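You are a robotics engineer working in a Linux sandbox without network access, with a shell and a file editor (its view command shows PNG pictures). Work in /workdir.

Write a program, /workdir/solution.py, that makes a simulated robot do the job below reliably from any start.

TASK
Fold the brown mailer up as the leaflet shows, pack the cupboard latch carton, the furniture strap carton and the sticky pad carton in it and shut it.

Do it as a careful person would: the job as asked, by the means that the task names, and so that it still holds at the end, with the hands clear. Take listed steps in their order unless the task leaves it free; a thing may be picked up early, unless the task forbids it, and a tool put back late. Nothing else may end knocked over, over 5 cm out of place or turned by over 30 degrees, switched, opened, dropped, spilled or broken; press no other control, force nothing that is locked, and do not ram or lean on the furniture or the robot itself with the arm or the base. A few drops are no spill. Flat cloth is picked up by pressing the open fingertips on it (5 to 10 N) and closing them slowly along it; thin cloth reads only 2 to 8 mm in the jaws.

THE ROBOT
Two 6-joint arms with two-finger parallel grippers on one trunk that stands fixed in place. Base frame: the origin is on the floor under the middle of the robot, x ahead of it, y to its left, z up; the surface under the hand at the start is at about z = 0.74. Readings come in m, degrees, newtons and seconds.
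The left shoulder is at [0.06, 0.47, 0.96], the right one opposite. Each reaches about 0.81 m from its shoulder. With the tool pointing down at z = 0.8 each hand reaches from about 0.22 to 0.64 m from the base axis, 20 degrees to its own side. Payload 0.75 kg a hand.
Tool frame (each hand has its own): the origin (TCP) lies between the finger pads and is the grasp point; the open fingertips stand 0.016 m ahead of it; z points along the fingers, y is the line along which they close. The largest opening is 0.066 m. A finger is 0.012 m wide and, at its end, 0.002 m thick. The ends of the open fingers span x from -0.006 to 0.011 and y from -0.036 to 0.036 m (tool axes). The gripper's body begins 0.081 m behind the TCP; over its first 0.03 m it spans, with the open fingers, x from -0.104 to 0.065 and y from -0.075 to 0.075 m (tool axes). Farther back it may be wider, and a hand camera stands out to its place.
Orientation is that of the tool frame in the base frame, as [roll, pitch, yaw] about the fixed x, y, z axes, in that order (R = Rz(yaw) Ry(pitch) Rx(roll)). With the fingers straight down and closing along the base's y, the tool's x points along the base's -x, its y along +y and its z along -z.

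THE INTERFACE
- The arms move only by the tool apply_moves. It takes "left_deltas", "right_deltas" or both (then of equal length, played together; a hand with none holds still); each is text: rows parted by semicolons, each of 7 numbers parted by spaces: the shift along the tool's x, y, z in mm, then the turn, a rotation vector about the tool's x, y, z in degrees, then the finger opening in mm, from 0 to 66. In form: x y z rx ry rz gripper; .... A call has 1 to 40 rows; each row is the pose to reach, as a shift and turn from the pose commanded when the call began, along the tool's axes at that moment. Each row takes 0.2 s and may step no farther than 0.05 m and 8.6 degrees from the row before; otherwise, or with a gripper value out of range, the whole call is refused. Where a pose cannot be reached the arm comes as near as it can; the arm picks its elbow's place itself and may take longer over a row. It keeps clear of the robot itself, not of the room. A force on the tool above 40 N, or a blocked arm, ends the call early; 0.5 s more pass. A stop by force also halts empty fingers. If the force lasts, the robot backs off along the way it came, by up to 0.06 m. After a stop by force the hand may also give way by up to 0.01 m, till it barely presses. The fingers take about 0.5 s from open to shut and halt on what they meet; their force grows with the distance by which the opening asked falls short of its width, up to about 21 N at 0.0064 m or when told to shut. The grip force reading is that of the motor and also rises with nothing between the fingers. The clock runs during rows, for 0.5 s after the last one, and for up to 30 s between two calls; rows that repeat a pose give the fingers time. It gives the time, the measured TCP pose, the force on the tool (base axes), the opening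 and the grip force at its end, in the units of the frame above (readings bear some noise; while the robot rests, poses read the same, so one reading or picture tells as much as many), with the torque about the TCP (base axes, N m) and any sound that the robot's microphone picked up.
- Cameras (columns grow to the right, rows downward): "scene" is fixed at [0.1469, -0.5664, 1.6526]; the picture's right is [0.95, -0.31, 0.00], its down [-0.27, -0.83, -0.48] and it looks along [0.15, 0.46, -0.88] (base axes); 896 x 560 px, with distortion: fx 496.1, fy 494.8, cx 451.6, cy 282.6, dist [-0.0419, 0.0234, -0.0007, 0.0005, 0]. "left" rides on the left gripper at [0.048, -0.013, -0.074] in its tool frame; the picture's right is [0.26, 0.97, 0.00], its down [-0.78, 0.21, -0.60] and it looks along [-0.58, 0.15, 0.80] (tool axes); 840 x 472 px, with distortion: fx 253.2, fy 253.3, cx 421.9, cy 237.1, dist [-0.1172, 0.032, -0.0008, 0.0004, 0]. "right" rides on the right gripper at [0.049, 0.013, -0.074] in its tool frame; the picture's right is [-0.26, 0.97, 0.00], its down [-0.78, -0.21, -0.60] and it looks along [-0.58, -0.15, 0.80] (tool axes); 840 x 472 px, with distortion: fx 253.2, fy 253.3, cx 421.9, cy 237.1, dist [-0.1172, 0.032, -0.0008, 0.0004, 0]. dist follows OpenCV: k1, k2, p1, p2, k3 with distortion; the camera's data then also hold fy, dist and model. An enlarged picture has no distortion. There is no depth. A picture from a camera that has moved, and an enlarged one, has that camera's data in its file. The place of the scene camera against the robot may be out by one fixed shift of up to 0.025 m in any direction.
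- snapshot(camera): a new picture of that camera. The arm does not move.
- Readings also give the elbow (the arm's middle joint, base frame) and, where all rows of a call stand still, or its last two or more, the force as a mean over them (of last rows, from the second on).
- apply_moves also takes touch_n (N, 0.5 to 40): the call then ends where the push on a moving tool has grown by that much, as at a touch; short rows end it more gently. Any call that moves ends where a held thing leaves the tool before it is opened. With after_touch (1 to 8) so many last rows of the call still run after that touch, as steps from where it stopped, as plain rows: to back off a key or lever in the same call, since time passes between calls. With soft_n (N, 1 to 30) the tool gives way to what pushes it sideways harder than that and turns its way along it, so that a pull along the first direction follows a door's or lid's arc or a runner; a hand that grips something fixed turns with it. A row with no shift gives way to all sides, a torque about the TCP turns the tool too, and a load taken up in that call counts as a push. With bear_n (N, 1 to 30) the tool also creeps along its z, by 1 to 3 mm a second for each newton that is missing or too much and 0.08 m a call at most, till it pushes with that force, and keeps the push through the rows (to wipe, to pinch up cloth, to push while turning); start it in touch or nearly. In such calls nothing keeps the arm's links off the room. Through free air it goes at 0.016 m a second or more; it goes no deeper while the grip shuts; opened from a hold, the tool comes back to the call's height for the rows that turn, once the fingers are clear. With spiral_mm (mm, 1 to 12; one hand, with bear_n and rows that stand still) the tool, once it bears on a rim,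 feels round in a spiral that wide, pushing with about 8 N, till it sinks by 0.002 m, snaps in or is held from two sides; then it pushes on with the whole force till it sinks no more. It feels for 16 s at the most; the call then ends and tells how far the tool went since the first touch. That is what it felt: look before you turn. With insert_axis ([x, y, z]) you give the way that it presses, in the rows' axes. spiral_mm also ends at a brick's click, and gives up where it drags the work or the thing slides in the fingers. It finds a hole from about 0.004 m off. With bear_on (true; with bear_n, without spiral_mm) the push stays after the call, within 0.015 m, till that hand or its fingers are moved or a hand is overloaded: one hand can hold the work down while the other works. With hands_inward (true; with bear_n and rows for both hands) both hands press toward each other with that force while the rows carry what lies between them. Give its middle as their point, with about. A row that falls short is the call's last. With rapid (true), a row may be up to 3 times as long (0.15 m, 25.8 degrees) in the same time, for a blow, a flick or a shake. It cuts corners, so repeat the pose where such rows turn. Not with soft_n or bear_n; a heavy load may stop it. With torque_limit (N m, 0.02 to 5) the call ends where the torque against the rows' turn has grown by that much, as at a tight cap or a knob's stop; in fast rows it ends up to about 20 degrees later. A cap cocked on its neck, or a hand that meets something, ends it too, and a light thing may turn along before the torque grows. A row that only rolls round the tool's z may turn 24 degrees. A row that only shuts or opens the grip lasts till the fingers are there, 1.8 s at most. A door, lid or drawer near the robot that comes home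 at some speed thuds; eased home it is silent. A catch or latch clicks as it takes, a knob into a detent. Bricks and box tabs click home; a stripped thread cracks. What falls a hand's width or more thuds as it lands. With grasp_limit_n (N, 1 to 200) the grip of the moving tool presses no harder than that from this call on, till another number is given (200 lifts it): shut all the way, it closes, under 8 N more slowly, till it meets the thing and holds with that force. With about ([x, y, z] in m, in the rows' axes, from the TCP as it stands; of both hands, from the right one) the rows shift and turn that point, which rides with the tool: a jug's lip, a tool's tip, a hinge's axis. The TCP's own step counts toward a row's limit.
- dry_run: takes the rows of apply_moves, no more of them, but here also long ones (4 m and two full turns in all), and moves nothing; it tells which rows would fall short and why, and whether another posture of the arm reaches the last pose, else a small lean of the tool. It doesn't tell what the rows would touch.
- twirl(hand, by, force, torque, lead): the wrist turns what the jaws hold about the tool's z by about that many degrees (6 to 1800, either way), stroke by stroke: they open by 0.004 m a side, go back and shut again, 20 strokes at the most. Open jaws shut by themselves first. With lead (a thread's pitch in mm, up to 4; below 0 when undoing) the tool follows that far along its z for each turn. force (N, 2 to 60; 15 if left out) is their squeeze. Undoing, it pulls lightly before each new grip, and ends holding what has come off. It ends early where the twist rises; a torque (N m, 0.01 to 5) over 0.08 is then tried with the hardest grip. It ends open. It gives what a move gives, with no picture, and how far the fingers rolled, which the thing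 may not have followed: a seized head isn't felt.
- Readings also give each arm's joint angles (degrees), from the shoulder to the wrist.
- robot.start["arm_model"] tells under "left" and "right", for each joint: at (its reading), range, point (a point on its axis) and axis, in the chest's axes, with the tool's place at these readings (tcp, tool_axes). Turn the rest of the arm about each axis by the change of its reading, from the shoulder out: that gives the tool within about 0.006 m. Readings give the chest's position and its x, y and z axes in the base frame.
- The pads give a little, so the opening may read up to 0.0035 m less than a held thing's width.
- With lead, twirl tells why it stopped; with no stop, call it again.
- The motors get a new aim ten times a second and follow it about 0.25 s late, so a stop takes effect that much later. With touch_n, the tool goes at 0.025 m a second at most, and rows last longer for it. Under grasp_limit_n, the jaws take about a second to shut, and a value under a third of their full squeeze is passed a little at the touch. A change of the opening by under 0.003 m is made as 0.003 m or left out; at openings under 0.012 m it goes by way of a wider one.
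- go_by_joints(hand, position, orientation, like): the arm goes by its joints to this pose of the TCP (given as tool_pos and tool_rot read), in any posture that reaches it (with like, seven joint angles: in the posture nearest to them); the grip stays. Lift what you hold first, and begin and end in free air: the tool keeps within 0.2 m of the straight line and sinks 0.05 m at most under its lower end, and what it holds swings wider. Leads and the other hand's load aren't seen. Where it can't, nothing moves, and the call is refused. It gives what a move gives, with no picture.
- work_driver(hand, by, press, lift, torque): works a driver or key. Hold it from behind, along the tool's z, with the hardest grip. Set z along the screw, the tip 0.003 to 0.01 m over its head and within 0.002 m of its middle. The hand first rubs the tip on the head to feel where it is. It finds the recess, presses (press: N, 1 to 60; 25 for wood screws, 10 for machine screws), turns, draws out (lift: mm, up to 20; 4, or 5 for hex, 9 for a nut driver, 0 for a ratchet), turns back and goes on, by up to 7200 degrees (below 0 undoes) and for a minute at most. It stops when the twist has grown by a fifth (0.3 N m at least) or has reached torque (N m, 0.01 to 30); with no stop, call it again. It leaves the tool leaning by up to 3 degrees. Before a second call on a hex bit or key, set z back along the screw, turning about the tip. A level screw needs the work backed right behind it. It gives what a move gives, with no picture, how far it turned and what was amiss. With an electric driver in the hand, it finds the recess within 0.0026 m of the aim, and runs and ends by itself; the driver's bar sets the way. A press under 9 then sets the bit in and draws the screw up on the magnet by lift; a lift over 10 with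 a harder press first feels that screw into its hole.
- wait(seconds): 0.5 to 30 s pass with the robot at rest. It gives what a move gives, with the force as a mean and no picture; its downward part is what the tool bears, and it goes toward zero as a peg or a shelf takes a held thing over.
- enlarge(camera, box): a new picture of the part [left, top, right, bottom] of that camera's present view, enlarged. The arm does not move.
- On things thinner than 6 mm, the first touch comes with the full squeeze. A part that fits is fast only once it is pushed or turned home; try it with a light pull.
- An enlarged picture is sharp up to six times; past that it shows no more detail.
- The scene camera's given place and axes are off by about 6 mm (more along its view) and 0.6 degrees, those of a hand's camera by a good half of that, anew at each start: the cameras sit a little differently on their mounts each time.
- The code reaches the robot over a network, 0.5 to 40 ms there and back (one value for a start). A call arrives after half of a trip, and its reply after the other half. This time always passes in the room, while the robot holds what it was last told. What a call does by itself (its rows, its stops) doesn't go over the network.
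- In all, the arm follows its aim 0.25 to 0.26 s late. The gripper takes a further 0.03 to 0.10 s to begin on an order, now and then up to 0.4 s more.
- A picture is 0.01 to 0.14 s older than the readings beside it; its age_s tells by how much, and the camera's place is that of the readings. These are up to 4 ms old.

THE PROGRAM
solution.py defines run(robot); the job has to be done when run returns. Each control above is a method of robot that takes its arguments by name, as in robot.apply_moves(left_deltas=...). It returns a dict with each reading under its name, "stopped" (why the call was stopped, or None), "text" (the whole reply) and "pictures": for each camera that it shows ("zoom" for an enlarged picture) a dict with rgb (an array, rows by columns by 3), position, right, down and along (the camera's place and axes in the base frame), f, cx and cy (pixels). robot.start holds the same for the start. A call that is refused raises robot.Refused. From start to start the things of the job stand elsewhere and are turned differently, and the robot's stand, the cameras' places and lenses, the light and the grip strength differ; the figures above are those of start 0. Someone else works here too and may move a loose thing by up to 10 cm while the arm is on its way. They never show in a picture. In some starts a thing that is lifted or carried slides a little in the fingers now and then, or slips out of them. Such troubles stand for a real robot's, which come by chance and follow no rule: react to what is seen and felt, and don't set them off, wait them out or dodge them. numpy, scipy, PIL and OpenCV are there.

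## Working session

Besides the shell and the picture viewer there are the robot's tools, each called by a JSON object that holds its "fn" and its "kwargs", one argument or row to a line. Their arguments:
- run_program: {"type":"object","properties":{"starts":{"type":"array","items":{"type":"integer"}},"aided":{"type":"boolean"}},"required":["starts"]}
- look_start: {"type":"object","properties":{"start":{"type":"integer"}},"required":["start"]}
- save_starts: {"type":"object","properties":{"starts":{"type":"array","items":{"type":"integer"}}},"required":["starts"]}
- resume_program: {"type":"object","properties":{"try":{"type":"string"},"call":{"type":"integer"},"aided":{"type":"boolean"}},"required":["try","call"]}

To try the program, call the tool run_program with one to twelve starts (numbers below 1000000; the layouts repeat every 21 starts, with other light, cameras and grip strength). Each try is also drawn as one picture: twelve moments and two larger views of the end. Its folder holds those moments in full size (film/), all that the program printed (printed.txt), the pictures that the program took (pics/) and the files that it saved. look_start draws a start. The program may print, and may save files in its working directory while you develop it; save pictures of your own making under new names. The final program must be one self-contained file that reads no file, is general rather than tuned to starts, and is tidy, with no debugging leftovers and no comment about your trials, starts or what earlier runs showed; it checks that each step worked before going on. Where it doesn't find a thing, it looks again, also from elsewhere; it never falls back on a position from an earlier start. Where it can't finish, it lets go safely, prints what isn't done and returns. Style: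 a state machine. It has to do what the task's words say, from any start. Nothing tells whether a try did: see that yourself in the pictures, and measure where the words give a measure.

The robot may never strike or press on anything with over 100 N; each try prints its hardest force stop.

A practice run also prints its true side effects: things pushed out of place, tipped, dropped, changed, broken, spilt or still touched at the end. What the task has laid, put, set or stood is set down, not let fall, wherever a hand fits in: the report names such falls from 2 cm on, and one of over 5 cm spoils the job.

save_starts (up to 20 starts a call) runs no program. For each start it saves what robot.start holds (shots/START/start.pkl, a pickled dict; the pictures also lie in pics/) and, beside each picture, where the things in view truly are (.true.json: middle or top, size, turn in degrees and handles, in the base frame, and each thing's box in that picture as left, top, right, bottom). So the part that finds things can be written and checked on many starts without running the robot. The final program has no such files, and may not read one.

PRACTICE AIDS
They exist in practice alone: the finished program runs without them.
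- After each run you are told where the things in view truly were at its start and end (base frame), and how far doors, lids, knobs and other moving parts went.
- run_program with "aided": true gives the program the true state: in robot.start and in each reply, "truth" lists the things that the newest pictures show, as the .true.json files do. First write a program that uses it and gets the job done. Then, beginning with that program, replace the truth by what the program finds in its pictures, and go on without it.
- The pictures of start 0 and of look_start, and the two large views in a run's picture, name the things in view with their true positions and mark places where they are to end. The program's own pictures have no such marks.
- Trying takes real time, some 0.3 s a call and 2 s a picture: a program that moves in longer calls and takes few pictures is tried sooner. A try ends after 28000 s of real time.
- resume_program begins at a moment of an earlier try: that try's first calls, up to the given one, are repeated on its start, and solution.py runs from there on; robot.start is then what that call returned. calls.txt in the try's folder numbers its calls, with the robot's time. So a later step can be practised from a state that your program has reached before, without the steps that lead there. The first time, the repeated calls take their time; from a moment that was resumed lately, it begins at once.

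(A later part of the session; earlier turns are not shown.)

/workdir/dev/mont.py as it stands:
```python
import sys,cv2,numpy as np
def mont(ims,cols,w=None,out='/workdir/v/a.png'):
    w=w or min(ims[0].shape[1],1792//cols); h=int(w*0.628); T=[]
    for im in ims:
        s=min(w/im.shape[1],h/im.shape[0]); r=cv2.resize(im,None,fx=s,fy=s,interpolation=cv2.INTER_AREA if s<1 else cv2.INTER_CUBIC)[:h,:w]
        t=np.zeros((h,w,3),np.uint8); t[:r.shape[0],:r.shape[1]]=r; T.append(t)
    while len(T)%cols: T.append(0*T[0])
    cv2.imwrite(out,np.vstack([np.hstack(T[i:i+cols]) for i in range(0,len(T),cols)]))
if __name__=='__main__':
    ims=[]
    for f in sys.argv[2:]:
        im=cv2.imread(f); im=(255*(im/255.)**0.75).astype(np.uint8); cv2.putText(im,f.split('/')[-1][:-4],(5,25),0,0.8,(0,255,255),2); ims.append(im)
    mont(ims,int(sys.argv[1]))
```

```bash
cd /workdir/dev; cat vision0.py track.py
```

```text
# ---------------------------------------------------------------- pictures

class View:
    """A picture with the pose and the lens of its camera."""

    def __init__(self, picture, pose=None):
        self.rgb = np.asarray(picture["rgb"])
        axes = np.array([picture["right"], picture["down"], picture["along"]], float).T
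        self.pose = pose or Pose(np.array(picture["position"], float) * 1000, Rotation.from_matrix(axes).as_matrix())
        self.focal = vec(picture["f"], picture.get("fy", picture["f"]))
        self.centre = vec(picture["cx"], picture["cy"])
        self.lens = np.array(picture.get("dist") if picture.get("dist") is not None else np.zeros(5), float)
        self.smooth = cv2.GaussianBlur(self.rgb.astype(np.float32), (0, 0), 0.7)
        self.tan = self.smooth @ np.float32([0.6, 1.0, -1.1])

    def pixels(self, points, pose=None):
        pose = pose or self.pose
        local = (points - pose.p) @ pose.R
        depth = np.maximum(local[..., 2], 1.0)
        x, y = np.clip(local[..., 0] / depth, -3, 3), np.clip(local[..., 1] / depth, -3, 3)
        k1, k2, p1, p2, k3 = self.lens
        r2 = x * x + y * y
        radial = 1 + r2 * (k1 + r2 * (k2 + r2 * k3))
        return np.stack([x * radial + 2 * p1 * x * y + p2 * (r2 + 2 * x * x),
                         y * radial + p1 * (r2 + 2 * y * y) + 2 * p2 * x * y], -1) * self.focal + self.centre

    def inside(self, pixels, margin=3):
        height, width = self.tan.shape
        return ((pixels > margin) & (pixels < vec(width, height) - 1 - margin)).all(-1)

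    def normals(self, points, along, outward, pose=None):
        """Pixels of edge points, and the edges' unit normals in the picture, on the side of `outward`."""
        pixels = self.pixels(points, pose)
        t = self.pixels(points + 0.1 * along, pose) - pixels
        n = np.stack([-t[:, 1], t[:, 0]], 1) / (np.linalg.norm(t, axis=1, keepdims=True) + 1e-12)
        side = np.sum(n * (self.pixels(points + 0.1 * outward, pose) - pixels), 1)
        return pixels, n * np.where(side < 0, -1, 1)[:, None]


def sample(image, pixels):
    flat = pixels.reshape(-1, pixels.shape[-2], 2).astype(np.float32)
    values = cv2.remap(image, flat, None, cv2.INTER_LINEAR, borderMode=cv2.BORDER_REPLICATE)
    return values.reshape(pixels.shape[:-1] + image.shape[2:])


def seek_steps(image, pixels, normals, radius, bright):
    """Where along each normal the image steps down from above `bright`, and by how much."""
    s = np.arange(-radius - 2, radius + 2.01, 0.5)
    v = sample(image, pixels[:, None] + normals[:, None] * s[:, None])
    drop, s = (v[:, 2:-6] - v[:, 6:-2]) * (v[:, :-8] > bright), s[4:-4]
    k = np.clip(np.argmax(drop * np.exp(-0.7 * (s / radius) ** 2), 1), 1, len(s) - 2)
    before, peak, after = (drop[np.arange(len(k)), k + i] for i in (-1, 0, 1))
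    curve = np.minimum(before - 2 * peak + after, -1e-6)
    return s[k] + 0.5 * np.clip(0.5 * (before - after) / curve, -1, 1), peak


def robust_step(J, offsets, noise, prior, x):
    """One step of a robust linear fit, drawn toward x = 0 by the information `prior`."""
    step = np.zeros(len(x))
    for i in range(8):
        weights = (1 + ((offsets - J @ step) / noise) ** 2) ** (-1 if i < 3 else -2) / noise ** 2
        information = (J * weights[:, None]).T @ J
        step = np.linalg.solve(information + prior, (J * weights[:, None]).T @ offsets - prior @ x)
    return step, offsets - J @ step, information


def along_edges(corners, step, shortest=4.5):
    """Points along a polyline, with its direction at each."""
    points, directions = [], []
    for a, b in zip(corners[:-1], corners[1:]):
        length = np.linalg.norm(b - a)
        count = max(1, int(length / step)) if length >= shortest else 0
        points += [a + (b - a) * (i + 0.5) / count for i in range(count)]
        directions += [(b - a) / length] * count
    return np.reshape(points, (-1, len(corners[0]))), np.reshape(directions, (-1, len(corners[0])))


def fit_camera(view, pose, points, along, outward, spread, radii):
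    """Moves the camera till the edges given lie on steps from tan to dark; gives its pose, the edges met and their information."""
    bright, x, prior = np.percentile(view.tan, 97), np.zeros(6), np.diag(1 / np.asarray(spread, float) ** 2)
    for radius in radii:
        now = pose.nudged(x)
        pixels, normals = view.normals(points, along, outward, now)
        seen = np.flatnonzero(view.inside(pixels))
        if len(seen) < 20:
            return pose, 0, 1, np.zeros((6, 6))
        offsets, strength = seek_steps(view.tan, pixels[seen], normals[seen], radius, 0.7 * bright)
        seen, offsets = seen[strength > 0.12 * bright], offsets[strength > 0.12 * bright]
        J = np.stack([np.sum((view.pixels(points[seen], now.nudged(0.01 * e)) - pixels[seen]) * normals[seen], 1) / 0.01
                      for e in np.eye(6)], 1)
        step, rest, information = robust_step(J, offsets, max(0.5, radius / 5), prior, x)
        x += step
    return pose.nudged(x), int((np.abs(rest) < 1).sum()), max(len(rest), 1), information


# ---------------------------------------------------------------- hand cameras against the fingers

def finger_edges(width):
    """Points on the open fingers' outline as the hand camera sees it, in the tool's frame."""
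    lines = [((7.5, 0, 16), (-2.3, -0.1, 15.6), (0, 1, 0)),
             ((-2.3, -0.1, 15.6), (-13.0, 2.9, -13.6), (1, 0, 0)),
             ((7.6, 1.7, 15.9), (12.0, 11.8, -6.7), (-1, 0, 0))]
    parts = []
    for mirror in (vec(1, 1, 1), vec(1, -1, 1)):
        for a, b, inward in lines:
            points, along = along_edges((np.array([a, b]) + (0, width / 2, 0)) * mirror, 1.0)
            parts.append((points[1:-1], along[1:-1], np.tile(inward * mirror, (len(points) - 2, 1))))
    return [np.vstack(p) for p in zip(*parts)]


def fit_eye(arm, view):
    """Finds the hand camera's true place on the gripper from the open fingers, seen against the card."""
    points, along, inward = finger_edges(arm.width)
    coarse = cv2.GaussianBlur(view.tan, (0, 0), 3)

    def contrast(shift):
        pixels, normals = view.normals(points[::3], along[::3], inward[::3], arm.eye.shifted(shift))
        v = sample(coarse, np.stack([pixels - 3 * normals, pixels + 3 * normals], 1))
        return np.mean(v[:, 0] - v[:, 1])

    shifts = [arm.eye.R @ (a, b, c) for a in range(-10, 11, 2) for b in range(-10, 11, 2) for c in range(-16, 17, 4)]
    start = arm.eye.shifted(max(shifts, key=contrast))
    eye, met, tried, _ = fit_camera(view, start, points, along, inward, [5] * 3 + [0.15] * 3, (8, 5, 3, 2, 2))
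    return (eye, met) if met > 0.6 * len(points) else (None, met)


# ---------------------------------------------------------------- the flat blank

CARD = 2.8
HALF_OUTLINE = np.array([
    (-115, 0), (-117.5, 7), (-125.4, 10.5), (-125.4, 90.7), (-123.1, 90.7), (-121.7, 116), (-107.9, 141.5), (-63, 141.5),
    (-59.6, 138), (-59.6, 93), (-57.9, 96), (-57.9, 163.5), (-53.6, 163.5), (-51, 234.8), (51, 234.8), (53.6, 163.5),
    (57.9, 163.5), (57.9, 96), (59.6, 93), (59.6, 138), (63, 141.5), (107.9, 141.5), (121.7, 116), (123.1, 90.7),
    (125.8, 90.7), (125.8, 82.5), (128.5, 82.5), (129, 90), (132.5, 100), (146, 119), (160, 131.5), (174, 141), (207.3, 141),
    (228, 82.5), (235.3, 82.5), (235.3, 77), (278, 77), (288, 74), (295, 67), (297.5, 57), (297.5, 0)])
OUTLINE = np.vstack([HALF_OUTLINE, (HALF_OUTLINE * (1, -1))[-2::-1]])
SLOT = np.array([(17.8, 83.7), (41.3, 83.7), (41.3, 88.5), (17.8, 88.5), (17.8, 83.7)])
SLOTS = [(SLOT * (a, b))[::a * b] for a in (1, -1) for b in (1, -1)]


def blank_edges():
    points, along = (np.vstack(p) for p in zip(*(along_edges(line, 4.0) for line in [OUTLINE] + SLOTS)))
    keep = ~((np.abs(points[:, 1]) > 234) & (np.abs(np.abs(points[:, 0]) - 29.5) < 12.5))
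    along = np.c_[along, np.zeros(len(along))][keep]
    return np.c_[points, np.full(len(points), CARD)][keep], along, np.cross(Z, along)


BLANK_EDGES = blank_edges()


def camera_over_blank(view, blank, spread=(10, 10, 10, 3.5, 3.5, 3.5), radii=(30, 30, 22, 16, 12, 8, 6, 4, 3, 3, 3)):
    """The camera's pose in the flat blank's frame, with the fit's information, or None."""
    pose, met, tried, information = fit_camera(view, blank.inverse() * view.pose, *BLANK_EDGES, spread, radii)
    return (pose, information) if met >= 120 and met > 0.8 * tried else None


def calibrate(arms, sights, blank):
    """Fits both arms' errors and the blank's place to the sights: (arm, joints, camera pose over the blank, information)."""
    floor = np.diag(np.repeat([0.3, 0.07], 3) ** 2)
    weights = [np.linalg.cholesky(np.linalg.inv(np.linalg.inv(s[3] + 1e-6 * np.eye(6)) + floor)).T for s in sights]

    def misfits(x):
        flat = on_table(*x[36:]).inverse()
        return np.array([w @ (flat * arm.pose_at(q, x[:18] if arm is arms[0] else x[18:36]) * TIP.inverse() * arm.eye).minus(seen)
                         for (arm, q, seen, _), w in zip(sights, weights)])

    def costs(x):
        return np.r_[misfits(x).ravel(), x[:36] / np.tile(CALIBRATION_SPREAD, 2)]

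    x = np.r_[arms[0].calibration, arms[1].calibration, blank.p[:2], atan2(blank.R[1, 0], blank.R[0, 0])]
    x = least_squares(costs, x, method="lm").x
    x = least_squares(costs, x, loss="soft_l1", f_scale=2.5).x
    arms[0].calibration, arms[1].calibration = x[:18], x[18:36]
    return on_table(*x[36:]), np.sqrt((misfits(x) ** 2).mean(1))


# ---------------------------------------------------------------- following the mailer in pictures

PANEL_NAMES = list(PANELS)
CREASE_NAMES = list(CREASES)
FINGER_PARTS = [[(-2.3, 0, 16), (7.5, 0, 16), (7.5, 1.7, 16), (-2.3, 1.7, 16), (-20, 4.5, -33), (15, 4, -25), (15, 20, -25), (-20, 24, -33)],
                [(x, y, z) for x, z in ((-20, -33), (16, -31), (24, -41), (24, -60), (-25, -60)) for y in (4, 29)],
                [(x, y, z) for x in (-25, 18) for y, z in ((5, -52), (24, -52), (32, -66), (5, -66))]]


def depth_in(corners, points):
    """How deep the points lie inside a convex, clockwise polygon."""
    inward = unit(np.roll(corners, -1, 0) - corners) @ [[0, -1], [1, 0]]
    return (points @ inward.T - np.sum(corners * inward, 1)).min(-1)


def hangs_on(name, crease):
    return name == crease or (name != "base" and hangs_on(CREASES[name][0], crease))


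def mailer_edges():
    """Points on the cut edges and on both sides of each crease: place, direction, way out, panel and crease (-1 for a cut)."""
    points, along, outward = (a[:, :2] for a in BLANK_EDGES)
    panel = np.argmax([depth_in(PANELS[name], points - 1.5 * outward) for name in PANEL_NAMES], 0)
    parts = [(points, along, outward, panel, np.full(len(points), -1))]
    for index, (name, (parent, at, out)) in enumerate(CREASES.items()):
        ends = PANELS[name][np.abs((PANELS[name] - at) @ out) < 0.1]
        points, along = along_edges(ends, 4.0)
        for owner, sign in ((parent, 1), (name, -1)):
            parts.append((points, along, np.tile(vec(*out) * sign, (len(points), 1)),
                          np.full(len(points), PANEL_NAMES.index(owner)), np.full(len(points), index)))
    return [np.concatenate(p) for p in zip(*parts)]


EDGE_POINT, EDGE_ALONG, EDGE_OUT, EDGE_PANEL, EDGE_CREASE = mailer_edges()
MOVES_WITH = {crease: np.array([hangs_on(name, crease) for name in PANEL_NAMES]) for crease in CREASES}


class Sight:
    """A view prepared for finding the edges of the card."""
    DIRECTIONS = 16

    def __init__(self, view, box, hand=None):
        self.view = view
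        self.hidden = np.zeros((300, 600), np.uint8)
        if hand:
            eye, width = hand
            self.hidden[195:] = 1
            for part in FINGER_PARTS:
                for mirror in (vec(1, 1, 1), vec(1, -1, 1)):
                    corners = self.bearing(eye.inverse()((np.array(part) + (0, width / 2, 0)) * mirror))
                    cv2.fillConvexPoly(self.hidden, cv2.convexHull(corners), 1)
            self.hidden = cv2.dilate(self.hidden, np.ones((5, 5), np.uint8))
        logs = np.log(view.smooth + 4)
        soft = cv2.GaussianBlur(logs, (0, 0), 1.0)
        red, yellow = soft[..., 0] - soft[..., 1], soft[..., 1] - soft[..., 2]
        self.shade = logs[..., :2].mean(-1)
        inner = np.vstack([box.panel(name)(np.c_[(corners + corners.mean(0) * k) / (1 + k), np.full(len(corners), CARD)])
                           for name, corners in PANELS.items() for k in (0.4, 1, 3)])
        pixels = view.pixels(inner[self.shows(inner)])
        self.card = np.zeros_like(red)
        if len(pixels) > 5:
            red, yellow = red - np.median(sample(red, pixels)), yellow - np.percentile(sample(yellow, pixels), 35)
            self.card = np.float32(np.clip((yellow + 0.085) / 0.04, 0, 1) * np.clip((0.13 - np.abs(red)) / 0.04, 0, 1) * (yellow < 0.45))
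        self.distance = self.edge_distances()

    @staticmethod
    def bearing(local):
        return np.int32(np.clip(local[..., :2] / np.maximum(local[..., 2:], 1), -20, 20) * 100 + (300, 150))

    def shows(self, points):
        local = self.view.pose.inverse()(points)
        column, row = np.clip(self.bearing(local), 0, (599, 299)).T
        return (local[:, 2] > 25) & (self.hidden[row, column] == 0) & self.view.inside(self.view.pixels(points), 5)

    def edge_distances(self):
        """For each direction, the distance to the nearest edge that has card behind it."""
        dx, dy = (cv2.Sobel(self.shade, cv2.CV_32F, *order) / 8 for order in ((1, 0), (0, 1)))
        rows, columns = np.nonzero(cv2.Canny(np.int16(dx * 10000), np.int16(dy * 10000), 250, 450, L2gradient=True))
        pixels, normals = np.c_[columns, rows], unit(np.c_[dx[rows, columns], dy[rows, columns]])
        maps = np.ones((self.DIRECTIONS, *self.shade.shape), np.uint8)
        for out in (normals, -normals) if len(rows) else ():
            backed = self.card[tuple(np.clip(np.int32(pixels - 3 * out + 0.5), 0, np.array(self.shade.shape[::-1]) - 1).T[::-1])] > 0.5
            direction = atan2(out[:, 1], out[:, 0]) * self.DIRECTIONS / 360
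            for nearby in (np.floor(direction), np.ceil(direction)):
                maps[nearby[backed].astype(int) % self.DIRECTIONS, rows[backed], columns[backed]] = 0
        return np.array([cv2.distanceTransform(m, cv2.DIST_L2, 3) for m in maps])

    def edges(self, box):
        """The mailer's edge points that this view should show: points, directions, ways out and their indices."""
        poses = [box.panel(name) for name in PANEL_NAMES]
        R, p = np.array([q.R for q in poses])[EDGE_PANEL], np.array([q.p for q in poses])[EDGE_PANEL]
        eye = self.view.pose.p
        above = np.sum((eye - p) * R[:, :, 2], 1) > CARD / 2
        points, along, out = (np.einsum("nij,nj->ni", R[:, :, :2], flat) for flat in (EDGE_POINT, EDGE_ALONG, EDGE_OUT))
        points = points + p + R[:, :, 2] * (CARD * above)[:, None]
        bent = np.array([abs(box.angles[name]) > 35 for name in CREASE_NAMES] + [True])[EDGE_CREASE]
        facing = np.abs(np.sum(unit(points - eye) * R[:, :, 2], 1)) > 0.15
        index = np.flatnonzero(bent & facing & self.shows(points) & self.shows(points + 2 * out))
        covered, backed = np.zeros(len(index), bool), np.zeros(len(index), bool)
        for k, (name, pose) in enumerate(zip(PANEL_NAMES, poses)):
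            local = pose.inverse()
            start = local(eye)
            for reach in (-2.5, 2.5):
                rays = local(points[index] + reach * out[index]) - start
                t = (CARD / 2 - start[2]) / np.where(np.abs(rays[:, 2]) < 1e-6, 1e-6, rays[:, 2])
                hit = (EDGE_PANEL[index] != k) & (t > 0) & (depth_in(PANELS[name], start[:2] + rays[:, :2] * t[:, None]) > 0)
                covered |= hit & (t < 1) & ((reach < 0) | (t < 0.96))
                backed |= hit & (reach > 0)
        index = index[~covered & ~(backed & (EDGE_CREASE[index] >= 0))]
        return points[index], along[index], out[index], index

    def closeness(self, points, along, out, blur):
        """How near each point lies to a like edge of the picture, from 0 to 1; `blur` is in millimetres."""
        pixels, normals = self.view.normals(points.reshape(-1, 3), along.reshape(-1, 3), out.reshape(-1, 3))
        direction = np.int32(np.round(atan2(normals[:, 1], normals[:, 0]) * self.DIRECTIONS / 360)) % self.DIRECTIONS
        column, row = np.int32(np.clip(pixels + 0.5, 0, np.array(self.shade.shape[::-1]) - 1)).T
        scale = np.maximum(blur * self.view.focal[0] / np.linalg.norm(points.reshape(-1, 3) - self.view.pose.p, axis=1), 1.5)
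        return (np.exp(-0.5 * (self.distance[direction, row, column] / scale) ** 2) * self.view.inside(pixels)).reshape(points.shape[:-1])

    def steps(self, pixels, normals, radius):
        """Where along each normal the card most likely ends, and how clearly."""
        s = np.arange(-radius - 3, radius + 3.01, 0.5)
        line = pixels[:, None] + normals[:, None] * s[:, None]
        shade, card = sample(self.shade, line), sample(self.card, line)
        drop = shade[:, 3:-9] - shade[:, 9:-3]
        strength, s = np.where(drop > 0, drop, -0.6 * drop) * card[:, :-12], s[6:-6]
        k = np.clip(np.argmax(np.sqrt(strength) * np.exp(-0.7 * (s / radius) ** 2), 1), 1, len(s) - 2)
        before, peak, after = (strength[np.arange(len(k)), k + i] for i in (-1, 0, 1))
        return s[k] + 0.25 * np.clip((before - after) / np.minimum(before - 2 * peak + after, -1e-6), -2, 2), peak


def seek_base(sights, box, reach, swivel):
    """The best place of the whole mailer on a grid around the one supposed."""
    step = max(reach / 6, 1.5)
    shifts = np.array([(a, b, 0) for a in np.arange(-6, 7) for b in np.arange(-6, 7) if a * a + b * b < 42]) * step
    turns = np.linspace(-swivel, swivel, 2 * int(np.ceil(2.2 * swivel / step)) + 1)
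    score = np.zeros((len(turns), len(shifts)))
    for sight in sights:
        points, along, out, index = (a[::2] for a in sight.edges(box))
        for k, angle in enumerate(turns if len(index) else ()):
            R = rot_z(angle)
            moved = (points - box.pose.p) @ R.T + box.pose.p + shifts[:, None]
            score[k] += sight.closeness(moved, *(np.broadcast_to(v @ R.T, moved.shape) for v in (along, out)), 0.7 * step).sum(1)
    k, j = np.unravel_index(np.argmax(score * (1 - 0.05 * np.sum(shifts ** 2, 1) / (6 * step) ** 2)), score.shape)
    return Mailer(box.pose.nudged(np.r_[shifts[j], 0, 0, turns[k]]), box.angles)


def seek_angle(sights, box, crease, span):
    """The angle of one crease, within `span` of the one supposed, at which most edges are met."""
    def score(angle):
        total = -0.01 * abs(angle - box.angles[crease])
        for sight in sights:
            points, along, out, index = sight.edges(box.bent({crease: angle}))
            if len(index):
                total += np.sum(sight.closeness(points, along, out, 2.0) - 0.3)
        return total

    return box.bent({crease: max(box.angles[crease] + np.linspace(-span, span, 2 * int(span / 3) + 1), key=score)})


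def refine(sights, box, loose, sure=(6, 6, 3)):
    """Fits the base's place and the creases in `loose` (name: spread) to the edges; each camera may be a little off."""
    names = list(loose)
    spread = np.r_[sure, [loose[name] for name in names], np.tile([0.4] * 3 + [0.15] * 3, len(sights))]
    x, first, yaw = np.zeros(len(spread)), 3 + len(names), box.yaw

    def model():
        return Mailer(on_table(*(box.pose.p[:2] + x[:2]), yaw + x[2]), box.angles | {n: box.angles[n] + d for n, d in zip(names, x[3:])})

    for radius in (7, 5, 3, 2.5, 2.5):
        now, rows, offsets, panels, clear = model(), [], [], [], []
        for k, sight in enumerate(sights):
            points, along, out, index = sight.edges(now)
            if not len(index):
                continue
            own, view = slice(first + 6 * k, first + 6 * k + 6), sight.view
            camera = view.pose.nudged(x[own])
            pixels, normals = view.normals(points, along, out, camera)
            gain = np.stack([np.sum((view.pixels(points + 0.05 * e, camera) - pixels) * normals, 1) / 0.05 for e in np.eye(3)], 1)
            J = np.zeros((len(index), len(x)))
            J[:, :2], J[:, 2] = gain[:, :2], np.radians(np.cross(points - now.pose.p, gain)[:, 2])
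            for j, name in enumerate(names):
                pivot, axis = now.hinge(name)
                J[:, 3 + j] = np.radians(np.cross(points - pivot, gain) @ axis) * MOVES_WITH[name][EDGE_PANEL[index]]
            J[:, own] = -np.c_[gain, np.radians(np.cross(points - camera.p, gain))]
            offset, strength = sight.steps(pixels, normals, radius)
            rows, offsets, panels, clear = rows + [J], offsets + [offset], panels + [EDGE_PANEL[index]], clear + [strength > 0.08]
        if not rows:
            return box, {}, {}
        J, offsets, panels, clear = (np.concatenate(a) for a in (rows, offsets, panels, clear))
        step, rest, information = robust_step(J[clear], offsets[clear], max(0.8, radius / 4), np.diag(1 / spread ** 2), x)
        x += step
    clear[clear] = np.abs(rest) < 1.3
    met = {name: (int(clear[panels == k].sum()), int((panels == k).sum())) for k, name in enumerate(PANEL_NAMES)}
    doubt = np.sqrt(np.diag(np.linalg.inv(information / 4 + np.diag(1 / spread ** 2))))
    return model(), met, dict(zip(["x", "y", "yaw"] + names, doubt))
```

```bash
cd /workdir/dev; cat devtools.py; for f in e1.py e7.py e8.py e9.py fake.py sv.py; do echo "## $f"; cat $f; done
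```

```text
# ---- development helpers
import pickle, time, os, json
np.set_printoptions(precision=2, suppress=True, linewidth=170)
LOG = []


def rep(m, arm, tag='', frame=None):
    p = arm.pose.p if frame is None else frame.inverse()(arm.pose.p)
    print(tag, arm.name[0], 't%.1f' % m.reply['t'], 'tip', np.round(p, 1), 'err', np.round(arm.pose.minus(arm.goal)[:3], 1), 'F', arm.force, 'w%.1f' % arm.width)


class Counted:
    def __init__(s, robot, n=0):
        s.robot, s.n, s.start, s.Refused, s.truth = robot, n, robot.start, robot.Refused, {}
        s.note(robot.start)
    def note(s, r):
        s.fresh = set()
        for t in r.get('truth') or []:
            s.truth[t['name'].replace('brown mailer ', '')] = t; s.fresh.add(t['name'].replace('brown mailer ', ''))
    def __getattr__(s, name):
        def call(**kw):
            s.n += 1
            r = getattr(s.robot, name)(**kw)
            if r.get('pictures'): s.note(r)
            for k in ('sound', 'sounds', 'heard'):
                if k in r: print('SOUND', r[k])
            return r
        return call


def checkpoint(m, name, **extra):
    m.take(m.robot.wait(seconds=0.5))
    pickle.dump(dict(n=m.robot.n, arms={k: {a: (v.__dict__ if isinstance(v, Pose) else v) for a, v in A.__dict__.items()} for k, A in m.arms.items()}, push=m.push,
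                     extra={k: (v.__dict__ if isinstance(v, Pose) else dict(box=v.pose.__dict__, angles=v.angles) if isinstance(v, Mailer) else v) for k, v in extra.items()}), open(f'ck_{name}.pkl', 'wb'))
    print('CHECKPOINT', name, 'call', m.robot.n)


def restore(robot, path):
    d = pickle.load(open(path, 'rb'))
    m = Motion(Counted(robot, d['n']))
    un = lambda v: Pose(v['p'], v['R']) if isinstance(v, dict) and set(v) == {'p', 'R'} else Mailer(un(v['box']), v['angles']) if isinstance(v, dict) and 'box' in v else v
    for k, A in m.arms.items():
        now = A.joints
        A.__dict__.update({a: un(v) for a, v in d['arms'][k].items()})
        if abs(now - A.joints).max() > .2: print('MISMATCH', now - A.joints)
    m.push = d['push']
    return m, {k: un(v) for k, v in d['extra'].items()}


def shot(m, arm, tag=''):
    r = m.robot.snapshot(camera=arm.name)
    v = View(r['pictures'][arm.name], arm.camera_pose())
    logpic(m, r['pictures'][arm.name], v.pose, tag, arm.name)
    return v


def logpic(m, pic, pose, tag, cam):
    LOG.append(dict(tag=tag, cam=cam, pic=pic, pose=(pose.p, pose.R), truth={k: m.robot.truth[k] for k in m.robot.fresh}, hands={k: (A.pose.p, A.pose.R, A.width) for k, A in m.arms.items()}))
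    pickle.dump(LOG[-1], open('pic%03d.pkl' % len(LOG), 'wb'))


def angles(m):
    T = m.robot.truth; sh = lambda k: ''.join(w[0] for w in k.split()) if ' ' in k else k
    b = T.get('brown mailer')
    return ' '.join('%s=%d' % (sh(k), T[k]['now']) for k in sorted(m.robot.fresh) if 'now' in T[k] and abs(T[k]['now']) > 0.5) + (' B %.0f %.0f %.0f %.0f t%.0f' % (b['centre'][0] * 1000 - 3.7, b['centre'][1] * 1000 + 3.3, b['centre'][2] * 1000 - 741, b['yaw'] + 90.8, b['tilt']) if 'brown mailer' in m.robot.fresh else '')


SCENE = []


def film(m, P, size=420, tag=''):
    if not SCENE: SCENE.append(View(m.robot.snapshot(camera='scene')['pictures']['scene']))
    v = SCENE[0]; c = v.pixels(np.array(P, float)); w = size / np.linalg.norm(P - v.pose.p) * v.focal[0] / 2
    r = m.robot.enlarge(camera='scene', box=[int(x) for x in (c[0] - w, c[1] - w * .625, c[0] + w, c[1] + w * .625)])
    im = np.ascontiguousarray(r['pictures']['zoom']['rgb'][:, :, ::-1])
    logpic(m, r['pictures']['zoom'], v.pose, tag, 'scene')
    cv2.imwrite('f%03d_%s.png' % (len(LOG), tag), im)
    print('  [%d %s]' % (len(LOG), tag), angles(m))


def fpose(point, R, width, which):
    return Pose(np.array(point, float) - R @ (0, which * (width / 2 + 0.85), 0), R)


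def peek(m, arm, tag='', half=130):
    v = View(m.robot.start['pictures'][arm.name], arm.eye) if 'pictures' in m.robot.start and arm.name in m.robot.start['pictures'] else None
    c = vec(421.9, 237.1) + 253.2 * (lambda q: q[:2] / q[2])(arm.eye.inverse()(TIP.p))
    r = m.robot.enlarge(camera=arm.name, box=[int(x) for x in (c[0] - half, c[1] - half * .75, c[0] + half, c[1] + half * .45)])
    logpic(m, r['pictures']['zoom'], arm.camera_pose(), tag, arm.name + 'z')
    cv2.imwrite('f%03d_%s.png' % (len(LOG), tag), np.ascontiguousarray(r['pictures']['zoom']['rgb'][:, :, ::-1]))
    print('  [%d %s]' % (len(LOG), tag), angles(m))


SERVO = []
_send = Motion.send
def send(self, aims, **o):
    try: _send(self, aims, **o)
    finally:
        for a in aims:
            SERVO.append(dict(side=a.side, aim=a.aim.copy(), q=a.joints.copy(), wanted=a.wanted.copy(), F=a.force.copy(), T=np.array(self.reply[a.name + '_ft_torque']), push=self.push[a.name].copy(), t=self.reply['t'], stopped=self.reply['stopped']))
        pickle.dump(SERVO, open('servo.pkl', 'wb'))
Motion.send = send


def truth_box(m, box, offset=None):
    """Angles from the truth; the base's pose from the truth's change since `offset` was noted."""
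    for k in CREASES:
        if k in m.robot.fresh: box.angles[k] = m.robot.truth[k]['now']
    return box


def tpose(m):
    t = m.robot.truth['brown mailer']; return on_table(t['centre'][0] * 1000, t['centre'][1] * 1000, t['yaw'] + 90)


def yaw_of(P): return atan2(P.R[1, 0], P.R[0, 0])


ab=lambda n:''.join(x[0] for x in n.split()) if ' ' in n else n


def observe(m, box, arms, reach=0, seek=None, loose=None, tag='obs'):
    sights = [Sight(shot(m, A, tag), box, (A.eye, A.width)) for A in arms]
    b = seek_base(sights, box, reach, reach / 3) if reach else box
    for k, v in (seek or {}).items(): b = seek_angle(sights, b, k, v)
    b, met, doubt = refine(sights, b, dict.fromkeys(seek or {}, 5) | (loose or {}))
    box.pose, box.angles = b.pose, b.angles
    pickle.dump((b.pose.p, b.pose.R, b.angles), open('fit%03d.pkl' % len(LOG), 'wb'))
    print('  <%d %s>' % (len(LOG), tag), '%s %.1f' % (np.round(b.pose.p[:2], 1), b.yaw), ' '.join('%s=%.0f~%.1f' % (ab(k), b.angles[k], v) for k, v in doubt.items() if k in CREASES), '%d/%d' % tuple(np.sum(list(met.values()), 0)), '|', angles(m))


def guarded(f):
    def run(robot):
        try: f(robot)
        except Exception as e:
            import traceback; tb = traceback.extract_tb(e.__traceback__)
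            print('FAILED', type(e).__name__, str(e)[:300], [(t.name, t.lineno) for t in tb][1:], tb[1].line[:100])
    return run
## e1.py
def run(robot):
    robot=Counted(robot); m=Motion(robot); L,R=m.arms['left'],m.arms['right']
    t=robot.truth['brown mailer']; blank=on_table(t['centre'][0]*1000,t['centre'][1]*1000,t['yaw']+90)
    m.swing(R,Pose((300,-400,940),grip_axes(180)))
    sights=[]
    for A,s in ((L,1),(R,-1)):
        for k,(x,y,z,yaw,lx,ly) in enumerate([(340,90,830,120,0,5),(300,60,880,170,-5,0),(380,40,800,130,-15,20),(300,120,790,90,0,25),(400,120,840,60,15,0),(440,80,800,10,10,10),(280,30,800,190,15,5),(350,160,870,100,0,-15),(330,60,790,40,-10,15)]):
            P=Pose((x,y*s+blank.p[1]/2,z),grip_axes(s*yaw,lx,s*ly))
            try: m.move({A:[Way(P,66)]},step=35)
            except Trouble as e: print(k,e); continue
            rep(m,A); m.settle(A); rep(m,A,'    s')
            v=shot(m,A)
            if k==0:
                eye,met=fit_eye(A,v); print('eye',met,eye.p,turn_vector(eye.R@A.eye.R.T)); A.eye=eye; v.pose=A.camera_pose()
            f=camera_over_blank(v,blank)
            if f: sights.append((A,A.joints.copy(),*f))
            else: print('no fit',k)
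        m.move({A:[Pose((330,300*s,900),grip_axes(140*s))]},step=35)
    blank,mis=calibrate([L,R],sights,blank); print(blank.p,atan2(blank.R[1,0],blank.R[0,0]),mis,L.calibration,R.calibration,sep='\n')
    checkpoint(m,'cal',blank=blank)
## e7.py
def run(robot):
    m,ex=restore(robot,'/workdir/runs/024_start2/ck_front.pkl'); L,R=m.arms['left'],m.arms['right']
    box=Mailer(ex['blank'],{'back wall':80,'left back ear':-25,'right back ear':-12}); C=vec(390,0,780); B=box.pose
    m.move({L:[L.goal.shifted((0,130,0)),B*Pose((-100,150,60),tool_axes((0,.15,1),(-1,0,0)))],R:[B*Pose((-12,-130,110),tool_axes((0,-.15,1),(0,-1,0)))]})
    observe(m,box,[L,R],10)
    fold_wall(m,box,'front',C)
    observe(m,box,[L,R],30,loose={'front wall':5})
    checkpoint(m,'front',box=box)
## e8.py
def run(robot):
    m,ex=restore(robot,'/workdir/runs/026_start2/ck_front.pkl'); L,R=m.arms['left'],m.arms['right']
    box=ex['box']; box.angles['front wall']=77; box.angles['left front ear']=-5; C=vec(390,0,780); B=box.pose
    m.move({L:[L.goal.shifted((0,0,60))]})
    for A,H in ((L,R),(R,L)):
        hold_base(m,H,box)
        observe(m,box,[H,A],12)
        for end in ('front','back'):
            fold_ear(m,A,box,end,C); box.angles[f'{A.name} {end} ear']=90
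        film(m,C,500,'ears')
        m.move({A:[Pose(box.pose((0,230*A.side,120)),A.goal.R),Way(box.pose*Pose((0,200*A.side,130),tool_axes((0,.25*A.side,1),(0,A.side,0))),roomy=True)]})
        if A is L:
            let_up(m,[H],110); m.move({H:[H.goal.shifted((0,180*H.side,20))]})
    observe(m,box,[L,R],6,loose={k:5 for k in CREASES if 'ear' in k or k in('front wall','back wall')})
    checkpoint(m,'ears',box=box)
## e9.py
def run(robot):
    m,ex=restore(robot,'/workdir/runs/032_start2/ck_raisedright.pkl'); L,R=m.arms['left'],m.arms['right']
    box=ex['box']; C=vec(400,-60,780)
    roll_side(m,R,L,box,C,True)
## fake.py
"""Offline run of solution.py with perfect tracking; reports reach, singularities and clearances."""
import sys,pickle,types,builtins
from scipy.spatial import cKDTree
G={}; exec(open('/workdir/dev/chk.py').read(),G); parts,poly_dist=G['parts'],G['poly_dist']
src=open('/workdir/solution.py').read().replace('run=guarded(run)','')
S={'__name__':'sol'}; exec(compile(src,'solution.py','exec'),S); np=S['np']
BOX=[None]; _init=S['Mailer'].__init__
def init(s,*a,**k):
    _init(s,*a,**k)
    if sys._getframe(1).f_code.co_name in('run','restore','__init__','<lambda>'): BOX[0]=s
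S['Mailer'].__init__=init
class Rob:
    start=pickle.load(open('/workdir/shots/2/start.pkl','rb')); Refused=Exception; wait=lambda s,**k:{}
def restore(robot,path):
    d=pickle.load(open(path,'rb')); m=S['Motion'](S['Counted'](robot,0)); P=S['Pose']
    un=lambda v:P(v['p'],v['R']) if isinstance(v,dict) and set(v)=={'p','R'} else S['Mailer'](un(v['box']),v['angles']) if isinstance(v,dict) and 'box' in v else v
    for k,A in m.arms.items(): A.__dict__.update({a:un(v) for a,v in d['arms'][k].items()})
    m.push=d['push']; return m,{k:un(v) for k,v in d['extra'].items()}
ab=lambda n:''.join(x[0] for x in n.split()) if ' ' in n else n
def report(m,arm,rows,kind):
    worst={}; box=BOX[0]; other=[a for a in m.arms.values() if a is not arm][0]
    tree=cKDTree(np.vstack(list(parts(other.goal,other.opening).values())))
    def note(k,d,lim):
        if d<lim: worst[k]=min(worst.get(k,99),d)
    for q,w,*_ in rows[::max(1,len(rows)//8)]+rows[-1:]:
        P=parts(arm.pose_at(q),w); note('q5',abs(q[4]),14); note('q6room',175-abs(q[5]),10)
        for k,p in P.items():
            if k not in('tip','fing'): note(k+'/table',p[:,2].min()-740,8)
            note(k+'/plat',np.hypot(np.maximum(p[:,0]-170,0),np.maximum(p[:,2]-833,0)).min(),15)
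            note(k+'/leaf',(600+.2*(p[:,2]-740)-p[:,0]).min(),10)
            if box and k!='tip':
                for n,poly in S['PANELS'].items(): note(k+'/'+ab(n),poly_dist(poly,box.panel(n).inverse()(p)).min(),2 if k=='fing' else 7)
        note('other',tree.query(np.vstack(list(P.values())))[0].min(),15)
    if worst:
        f=sys._getframe(2); print('  !',f.f_code.co_name,f.f_lineno-(N0 if f.f_lineno>N0 else 0),kind,arm.name[0],' '.join('%s=%.0f'%x for x in worst.items()))
N0=src[:src.rindex('def run(robot)')].count('\n')
def move(m,paths,step=25.,free=True,**o):
    plans={a:m.plan(a,w,step) for a,w in paths.items()}
    for a,rows in plans.items():
        a.wanted=a.joints=a.aim=rows[-1][0]; a.opening=a.width=rows[-1][1]; m.push[a.name]=rows[-1][2]
    for a,rows in plans.items(): report(m,a,rows,'move')
def swing(m,a,pose,near=None):
    q=a.joints_for(pose,a.wanted if near is None else near)
    if q is None or (abs(q[[3,5]])>172).any(): raise S['Trouble']('swing %s %s'%(pose.p,q))
    rows=[(a.wanted+(q-a.wanted)*t,a.opening) for t in np.linspace(0,1,9)]; a.wanted=a.joints=a.aim=q; report(m,a,rows,'swing')
M=S['Motion']; M.move=move; M.swing=swing; M.settle=lambda *a,**k:None
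nop=lambda *a,**k:None
S.update(restore=restore,film=nop,peek=nop,shot=nop,rep=nop,checkpoint=nop,observe=nop,true_box=lambda m,b:b.pose,print=nop,FAKE=True)
try: S['run'](Rob())
except Exception as e:
    import traceback; print('FAILED',repr(e),[(t.name,t.lineno-(N0 if t.lineno>N0 else 0)) for t in traceback.extract_tb(e.__traceback__)][1:])
else: print('ok')
## sv.py
import sys,pickle
exec(open('/workdir/dev/core.py').read()); np.set_printoptions(precision=1, suppress=True, linewidth=170)
S=pickle.load(open('/workdir/runs/%s/servo.pkl'%sys.argv[1],'rb'))
for s in S:
    if float(sys.argv[2])<=s['t']<=float(sys.argv[3]):
        P=(forward(s['side'],s['q'])[0]*TIP).p; W=(forward(s['side'],s['wanted'])[0]*TIP).p
        print('%.1f'%s['t'],'LR'[s['side']<0],P,'err',P-W,'F',s['F'],'push',s['push'],'q',np.round(s['q']).astype(int),s['stopped'] or '')
```

View /workdir/start0/pics/000_scene.png

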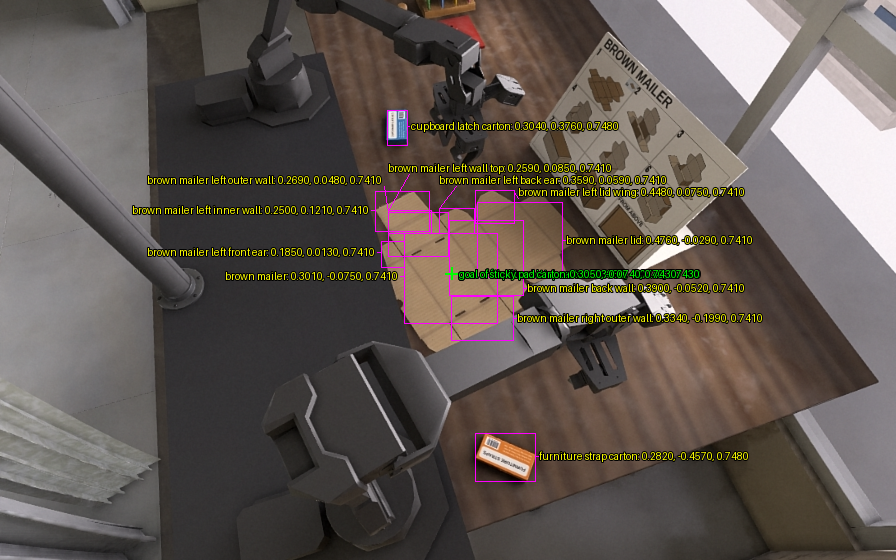

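```bash
cd /workdir/runs; ls 033_start2 | head -50; cat 033_start2/printed.txt; cat 034_start2/printed.txt; python3 /workdir/dev/mont.py 2 033_start2/f00[2-7]*.png
```

```text
calls.txt
ck_h90right.pkl
f001_h45.png
f002_h90.png
f003_h150.png
f004_h165.png
f005_squeezed.png
f006_pressed.png
f007_opened.png
film
film.png
pic001.pkl
pic002.pkl
pic003.pkl
pic004.pkl
pic005.pkl
pic006.pkl
pic007.pkl
pics
printed.txt
servo.pkl
solution.py
h45 r t399.9 tip [   1.9 -141.    74.1] err [4.9 0.1 2.3] F [ 3.3  1.8 -2.4] w62.3
  [1 h45] bw=78 fw=74 lbe=90 lfe=90 rbe=90 rfe=90 riw=63 row=55 rwt=14 B 404 16 0 -1 t0
h90 r t402.4 tip [  1.1 -76.4  59.5] err [4.1 0.9 2.4] F [-3.1 -4.3  3.7] w42.8
  [2 h90] bw=78 fw=74 lbe=90 lfe=90 rbe=94 rfe=93 riw=95 row=91 rwt=16 B 404 16 0 -1 t0
CHECKPOINT h90right call 319
h150 r t404.7 tip [  1.  -76.8  43.5] err [4.2 4.6 6.4] F [-4.5 -5.4  8.7] w30.4
  [3 h150] bw=78 fw=74 lbe=90 lfe=90 rbe=90 rfe=90 riw=124 row=90 rwt=16 B 404 16 0 -1 t0
h165 r t406.0 tip [  1.  -78.3  42.3] err [ 4.3  6.9 12.1] F [-6.2 -7.5 15.9] w26.7
  [4 h165] bw=78 fw=74 lbe=90 lfe=90 rbe=89 rfe=89 riw=121 row=89 rwt=25 B 404 16 0 -1 t0
squeezed r t407.8 tip [  1.2 -79.3  41. ] err [ 4.5 10.6 14. ] F [-3.7 -3.8 16.8] w25.1
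  [5 squeezed] bw=78 fw=74 lbe=90 lfe=90 rbe=89 rfe=89 riw=117 row=89 rwt=32 B 404 16 0 -1 t0
["right joints allow a turn about the tool's z of: [110.0, -240.0]"]
pressed r t410.5 tip [  1.1 -81.   38.5] err [ 4.4  8.9 11.5] F [-1.  -0.9 26.7] w22.0
  [6 pressed] bw=78 fw=75 lbe=90 lfe=90 rbe=89 rfe=89 riw=116 row=89 rwt=40 B 404 16 0 -1 t0
["right joints allow a turn about the tool's z of: [110.0, -240.0]"]
opened r t413.1 tip [  1.  -78.2  42.4] err [0.  2.7 3.8] F [-2.1 -2.1 -3.2] w28.8
  [7 opened] bw=78 fw=75 lbe=90 lfe=90 rbe=89 rfe=89 riw=114 row=89 rwt=32 B 404 16 0 -1 t0
  <2 obs> [393.8  19.4] -2.7  352/395 | lfe=0 rbe=-12 B 394 19 0 -2 t0
  <4 obs> [394.7  19.5] -2.7  196/212 | bw=80 lfe=0 rbe=-12 B 394 19 0 -2 t0
down at [ 3.4  -0.42  1.99]
edge at [ 2.1  -0.47 -0.07]
lifted to [-5.03 -2.98 -1.96]
in l t240.7 tip [-102.7   91.2   11.5] err [ 0.8 -1.1  0.3] F [-2.3  2.   1.6] w14.6
pinch l t242.0 tip [-104.3   95.6    7.9] err [-0.8 -0.1 -0.4] F [1.3 0.2 2.1] w0.0
a90 l t246.2 tip [-45.3 101.8  52.5] err [11.3  2.2  4.1] F [ 3.5 -0.1 -5. ] w0.0
alone l t255.6 tip [-49.9 103.8  49.5] err [ 5.4  4.6 -3. ] F [ 2.  -0.6 -3.8] w0.0
a135 l t258.3 tip [-25.8 100.2  35.3] err [-0.6  4.2 -7. ] F [-3.4  2.2  1.4] w0.0
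  <5 obs> [394.1  17.9] -2.7  67/84 | lbe=-25 lfe=4 rbe=-12 B 394 18 0 -2 t0
on r t265.8 tip [  1.9 -43.4  23.6] err [ 10.  -12.4 -13.3] F [ 0.  -0.1  2.4] w0.0
  [6 on] bw=80 lbe=-25 lfe=4 rbe=-12 B 394 18 0 -2 t0
CHECKPOINT onfront call 235
f20 a161 r t271.4 tip [  2.7 -48.5   1.6] err [  2.4 -17.  -20.1] F [-6.2 -8.1 10.4] w0.0
  [7 f] bw=80 lbe=-25 lfe=4 rbe=-12 B 395 19 0 -2 t0
FAILED Trouble a move ended early: stopped in row 5 (right hand): the force on the tool passed its limit at 47 N (the readings are from after the stop); the commanded pose is now the measured one [('run', 1065), ('fold_wall', 995), ('move', 295), ('send', 864), ('send', 282)] fold_wall(m,box,'front',C)
```

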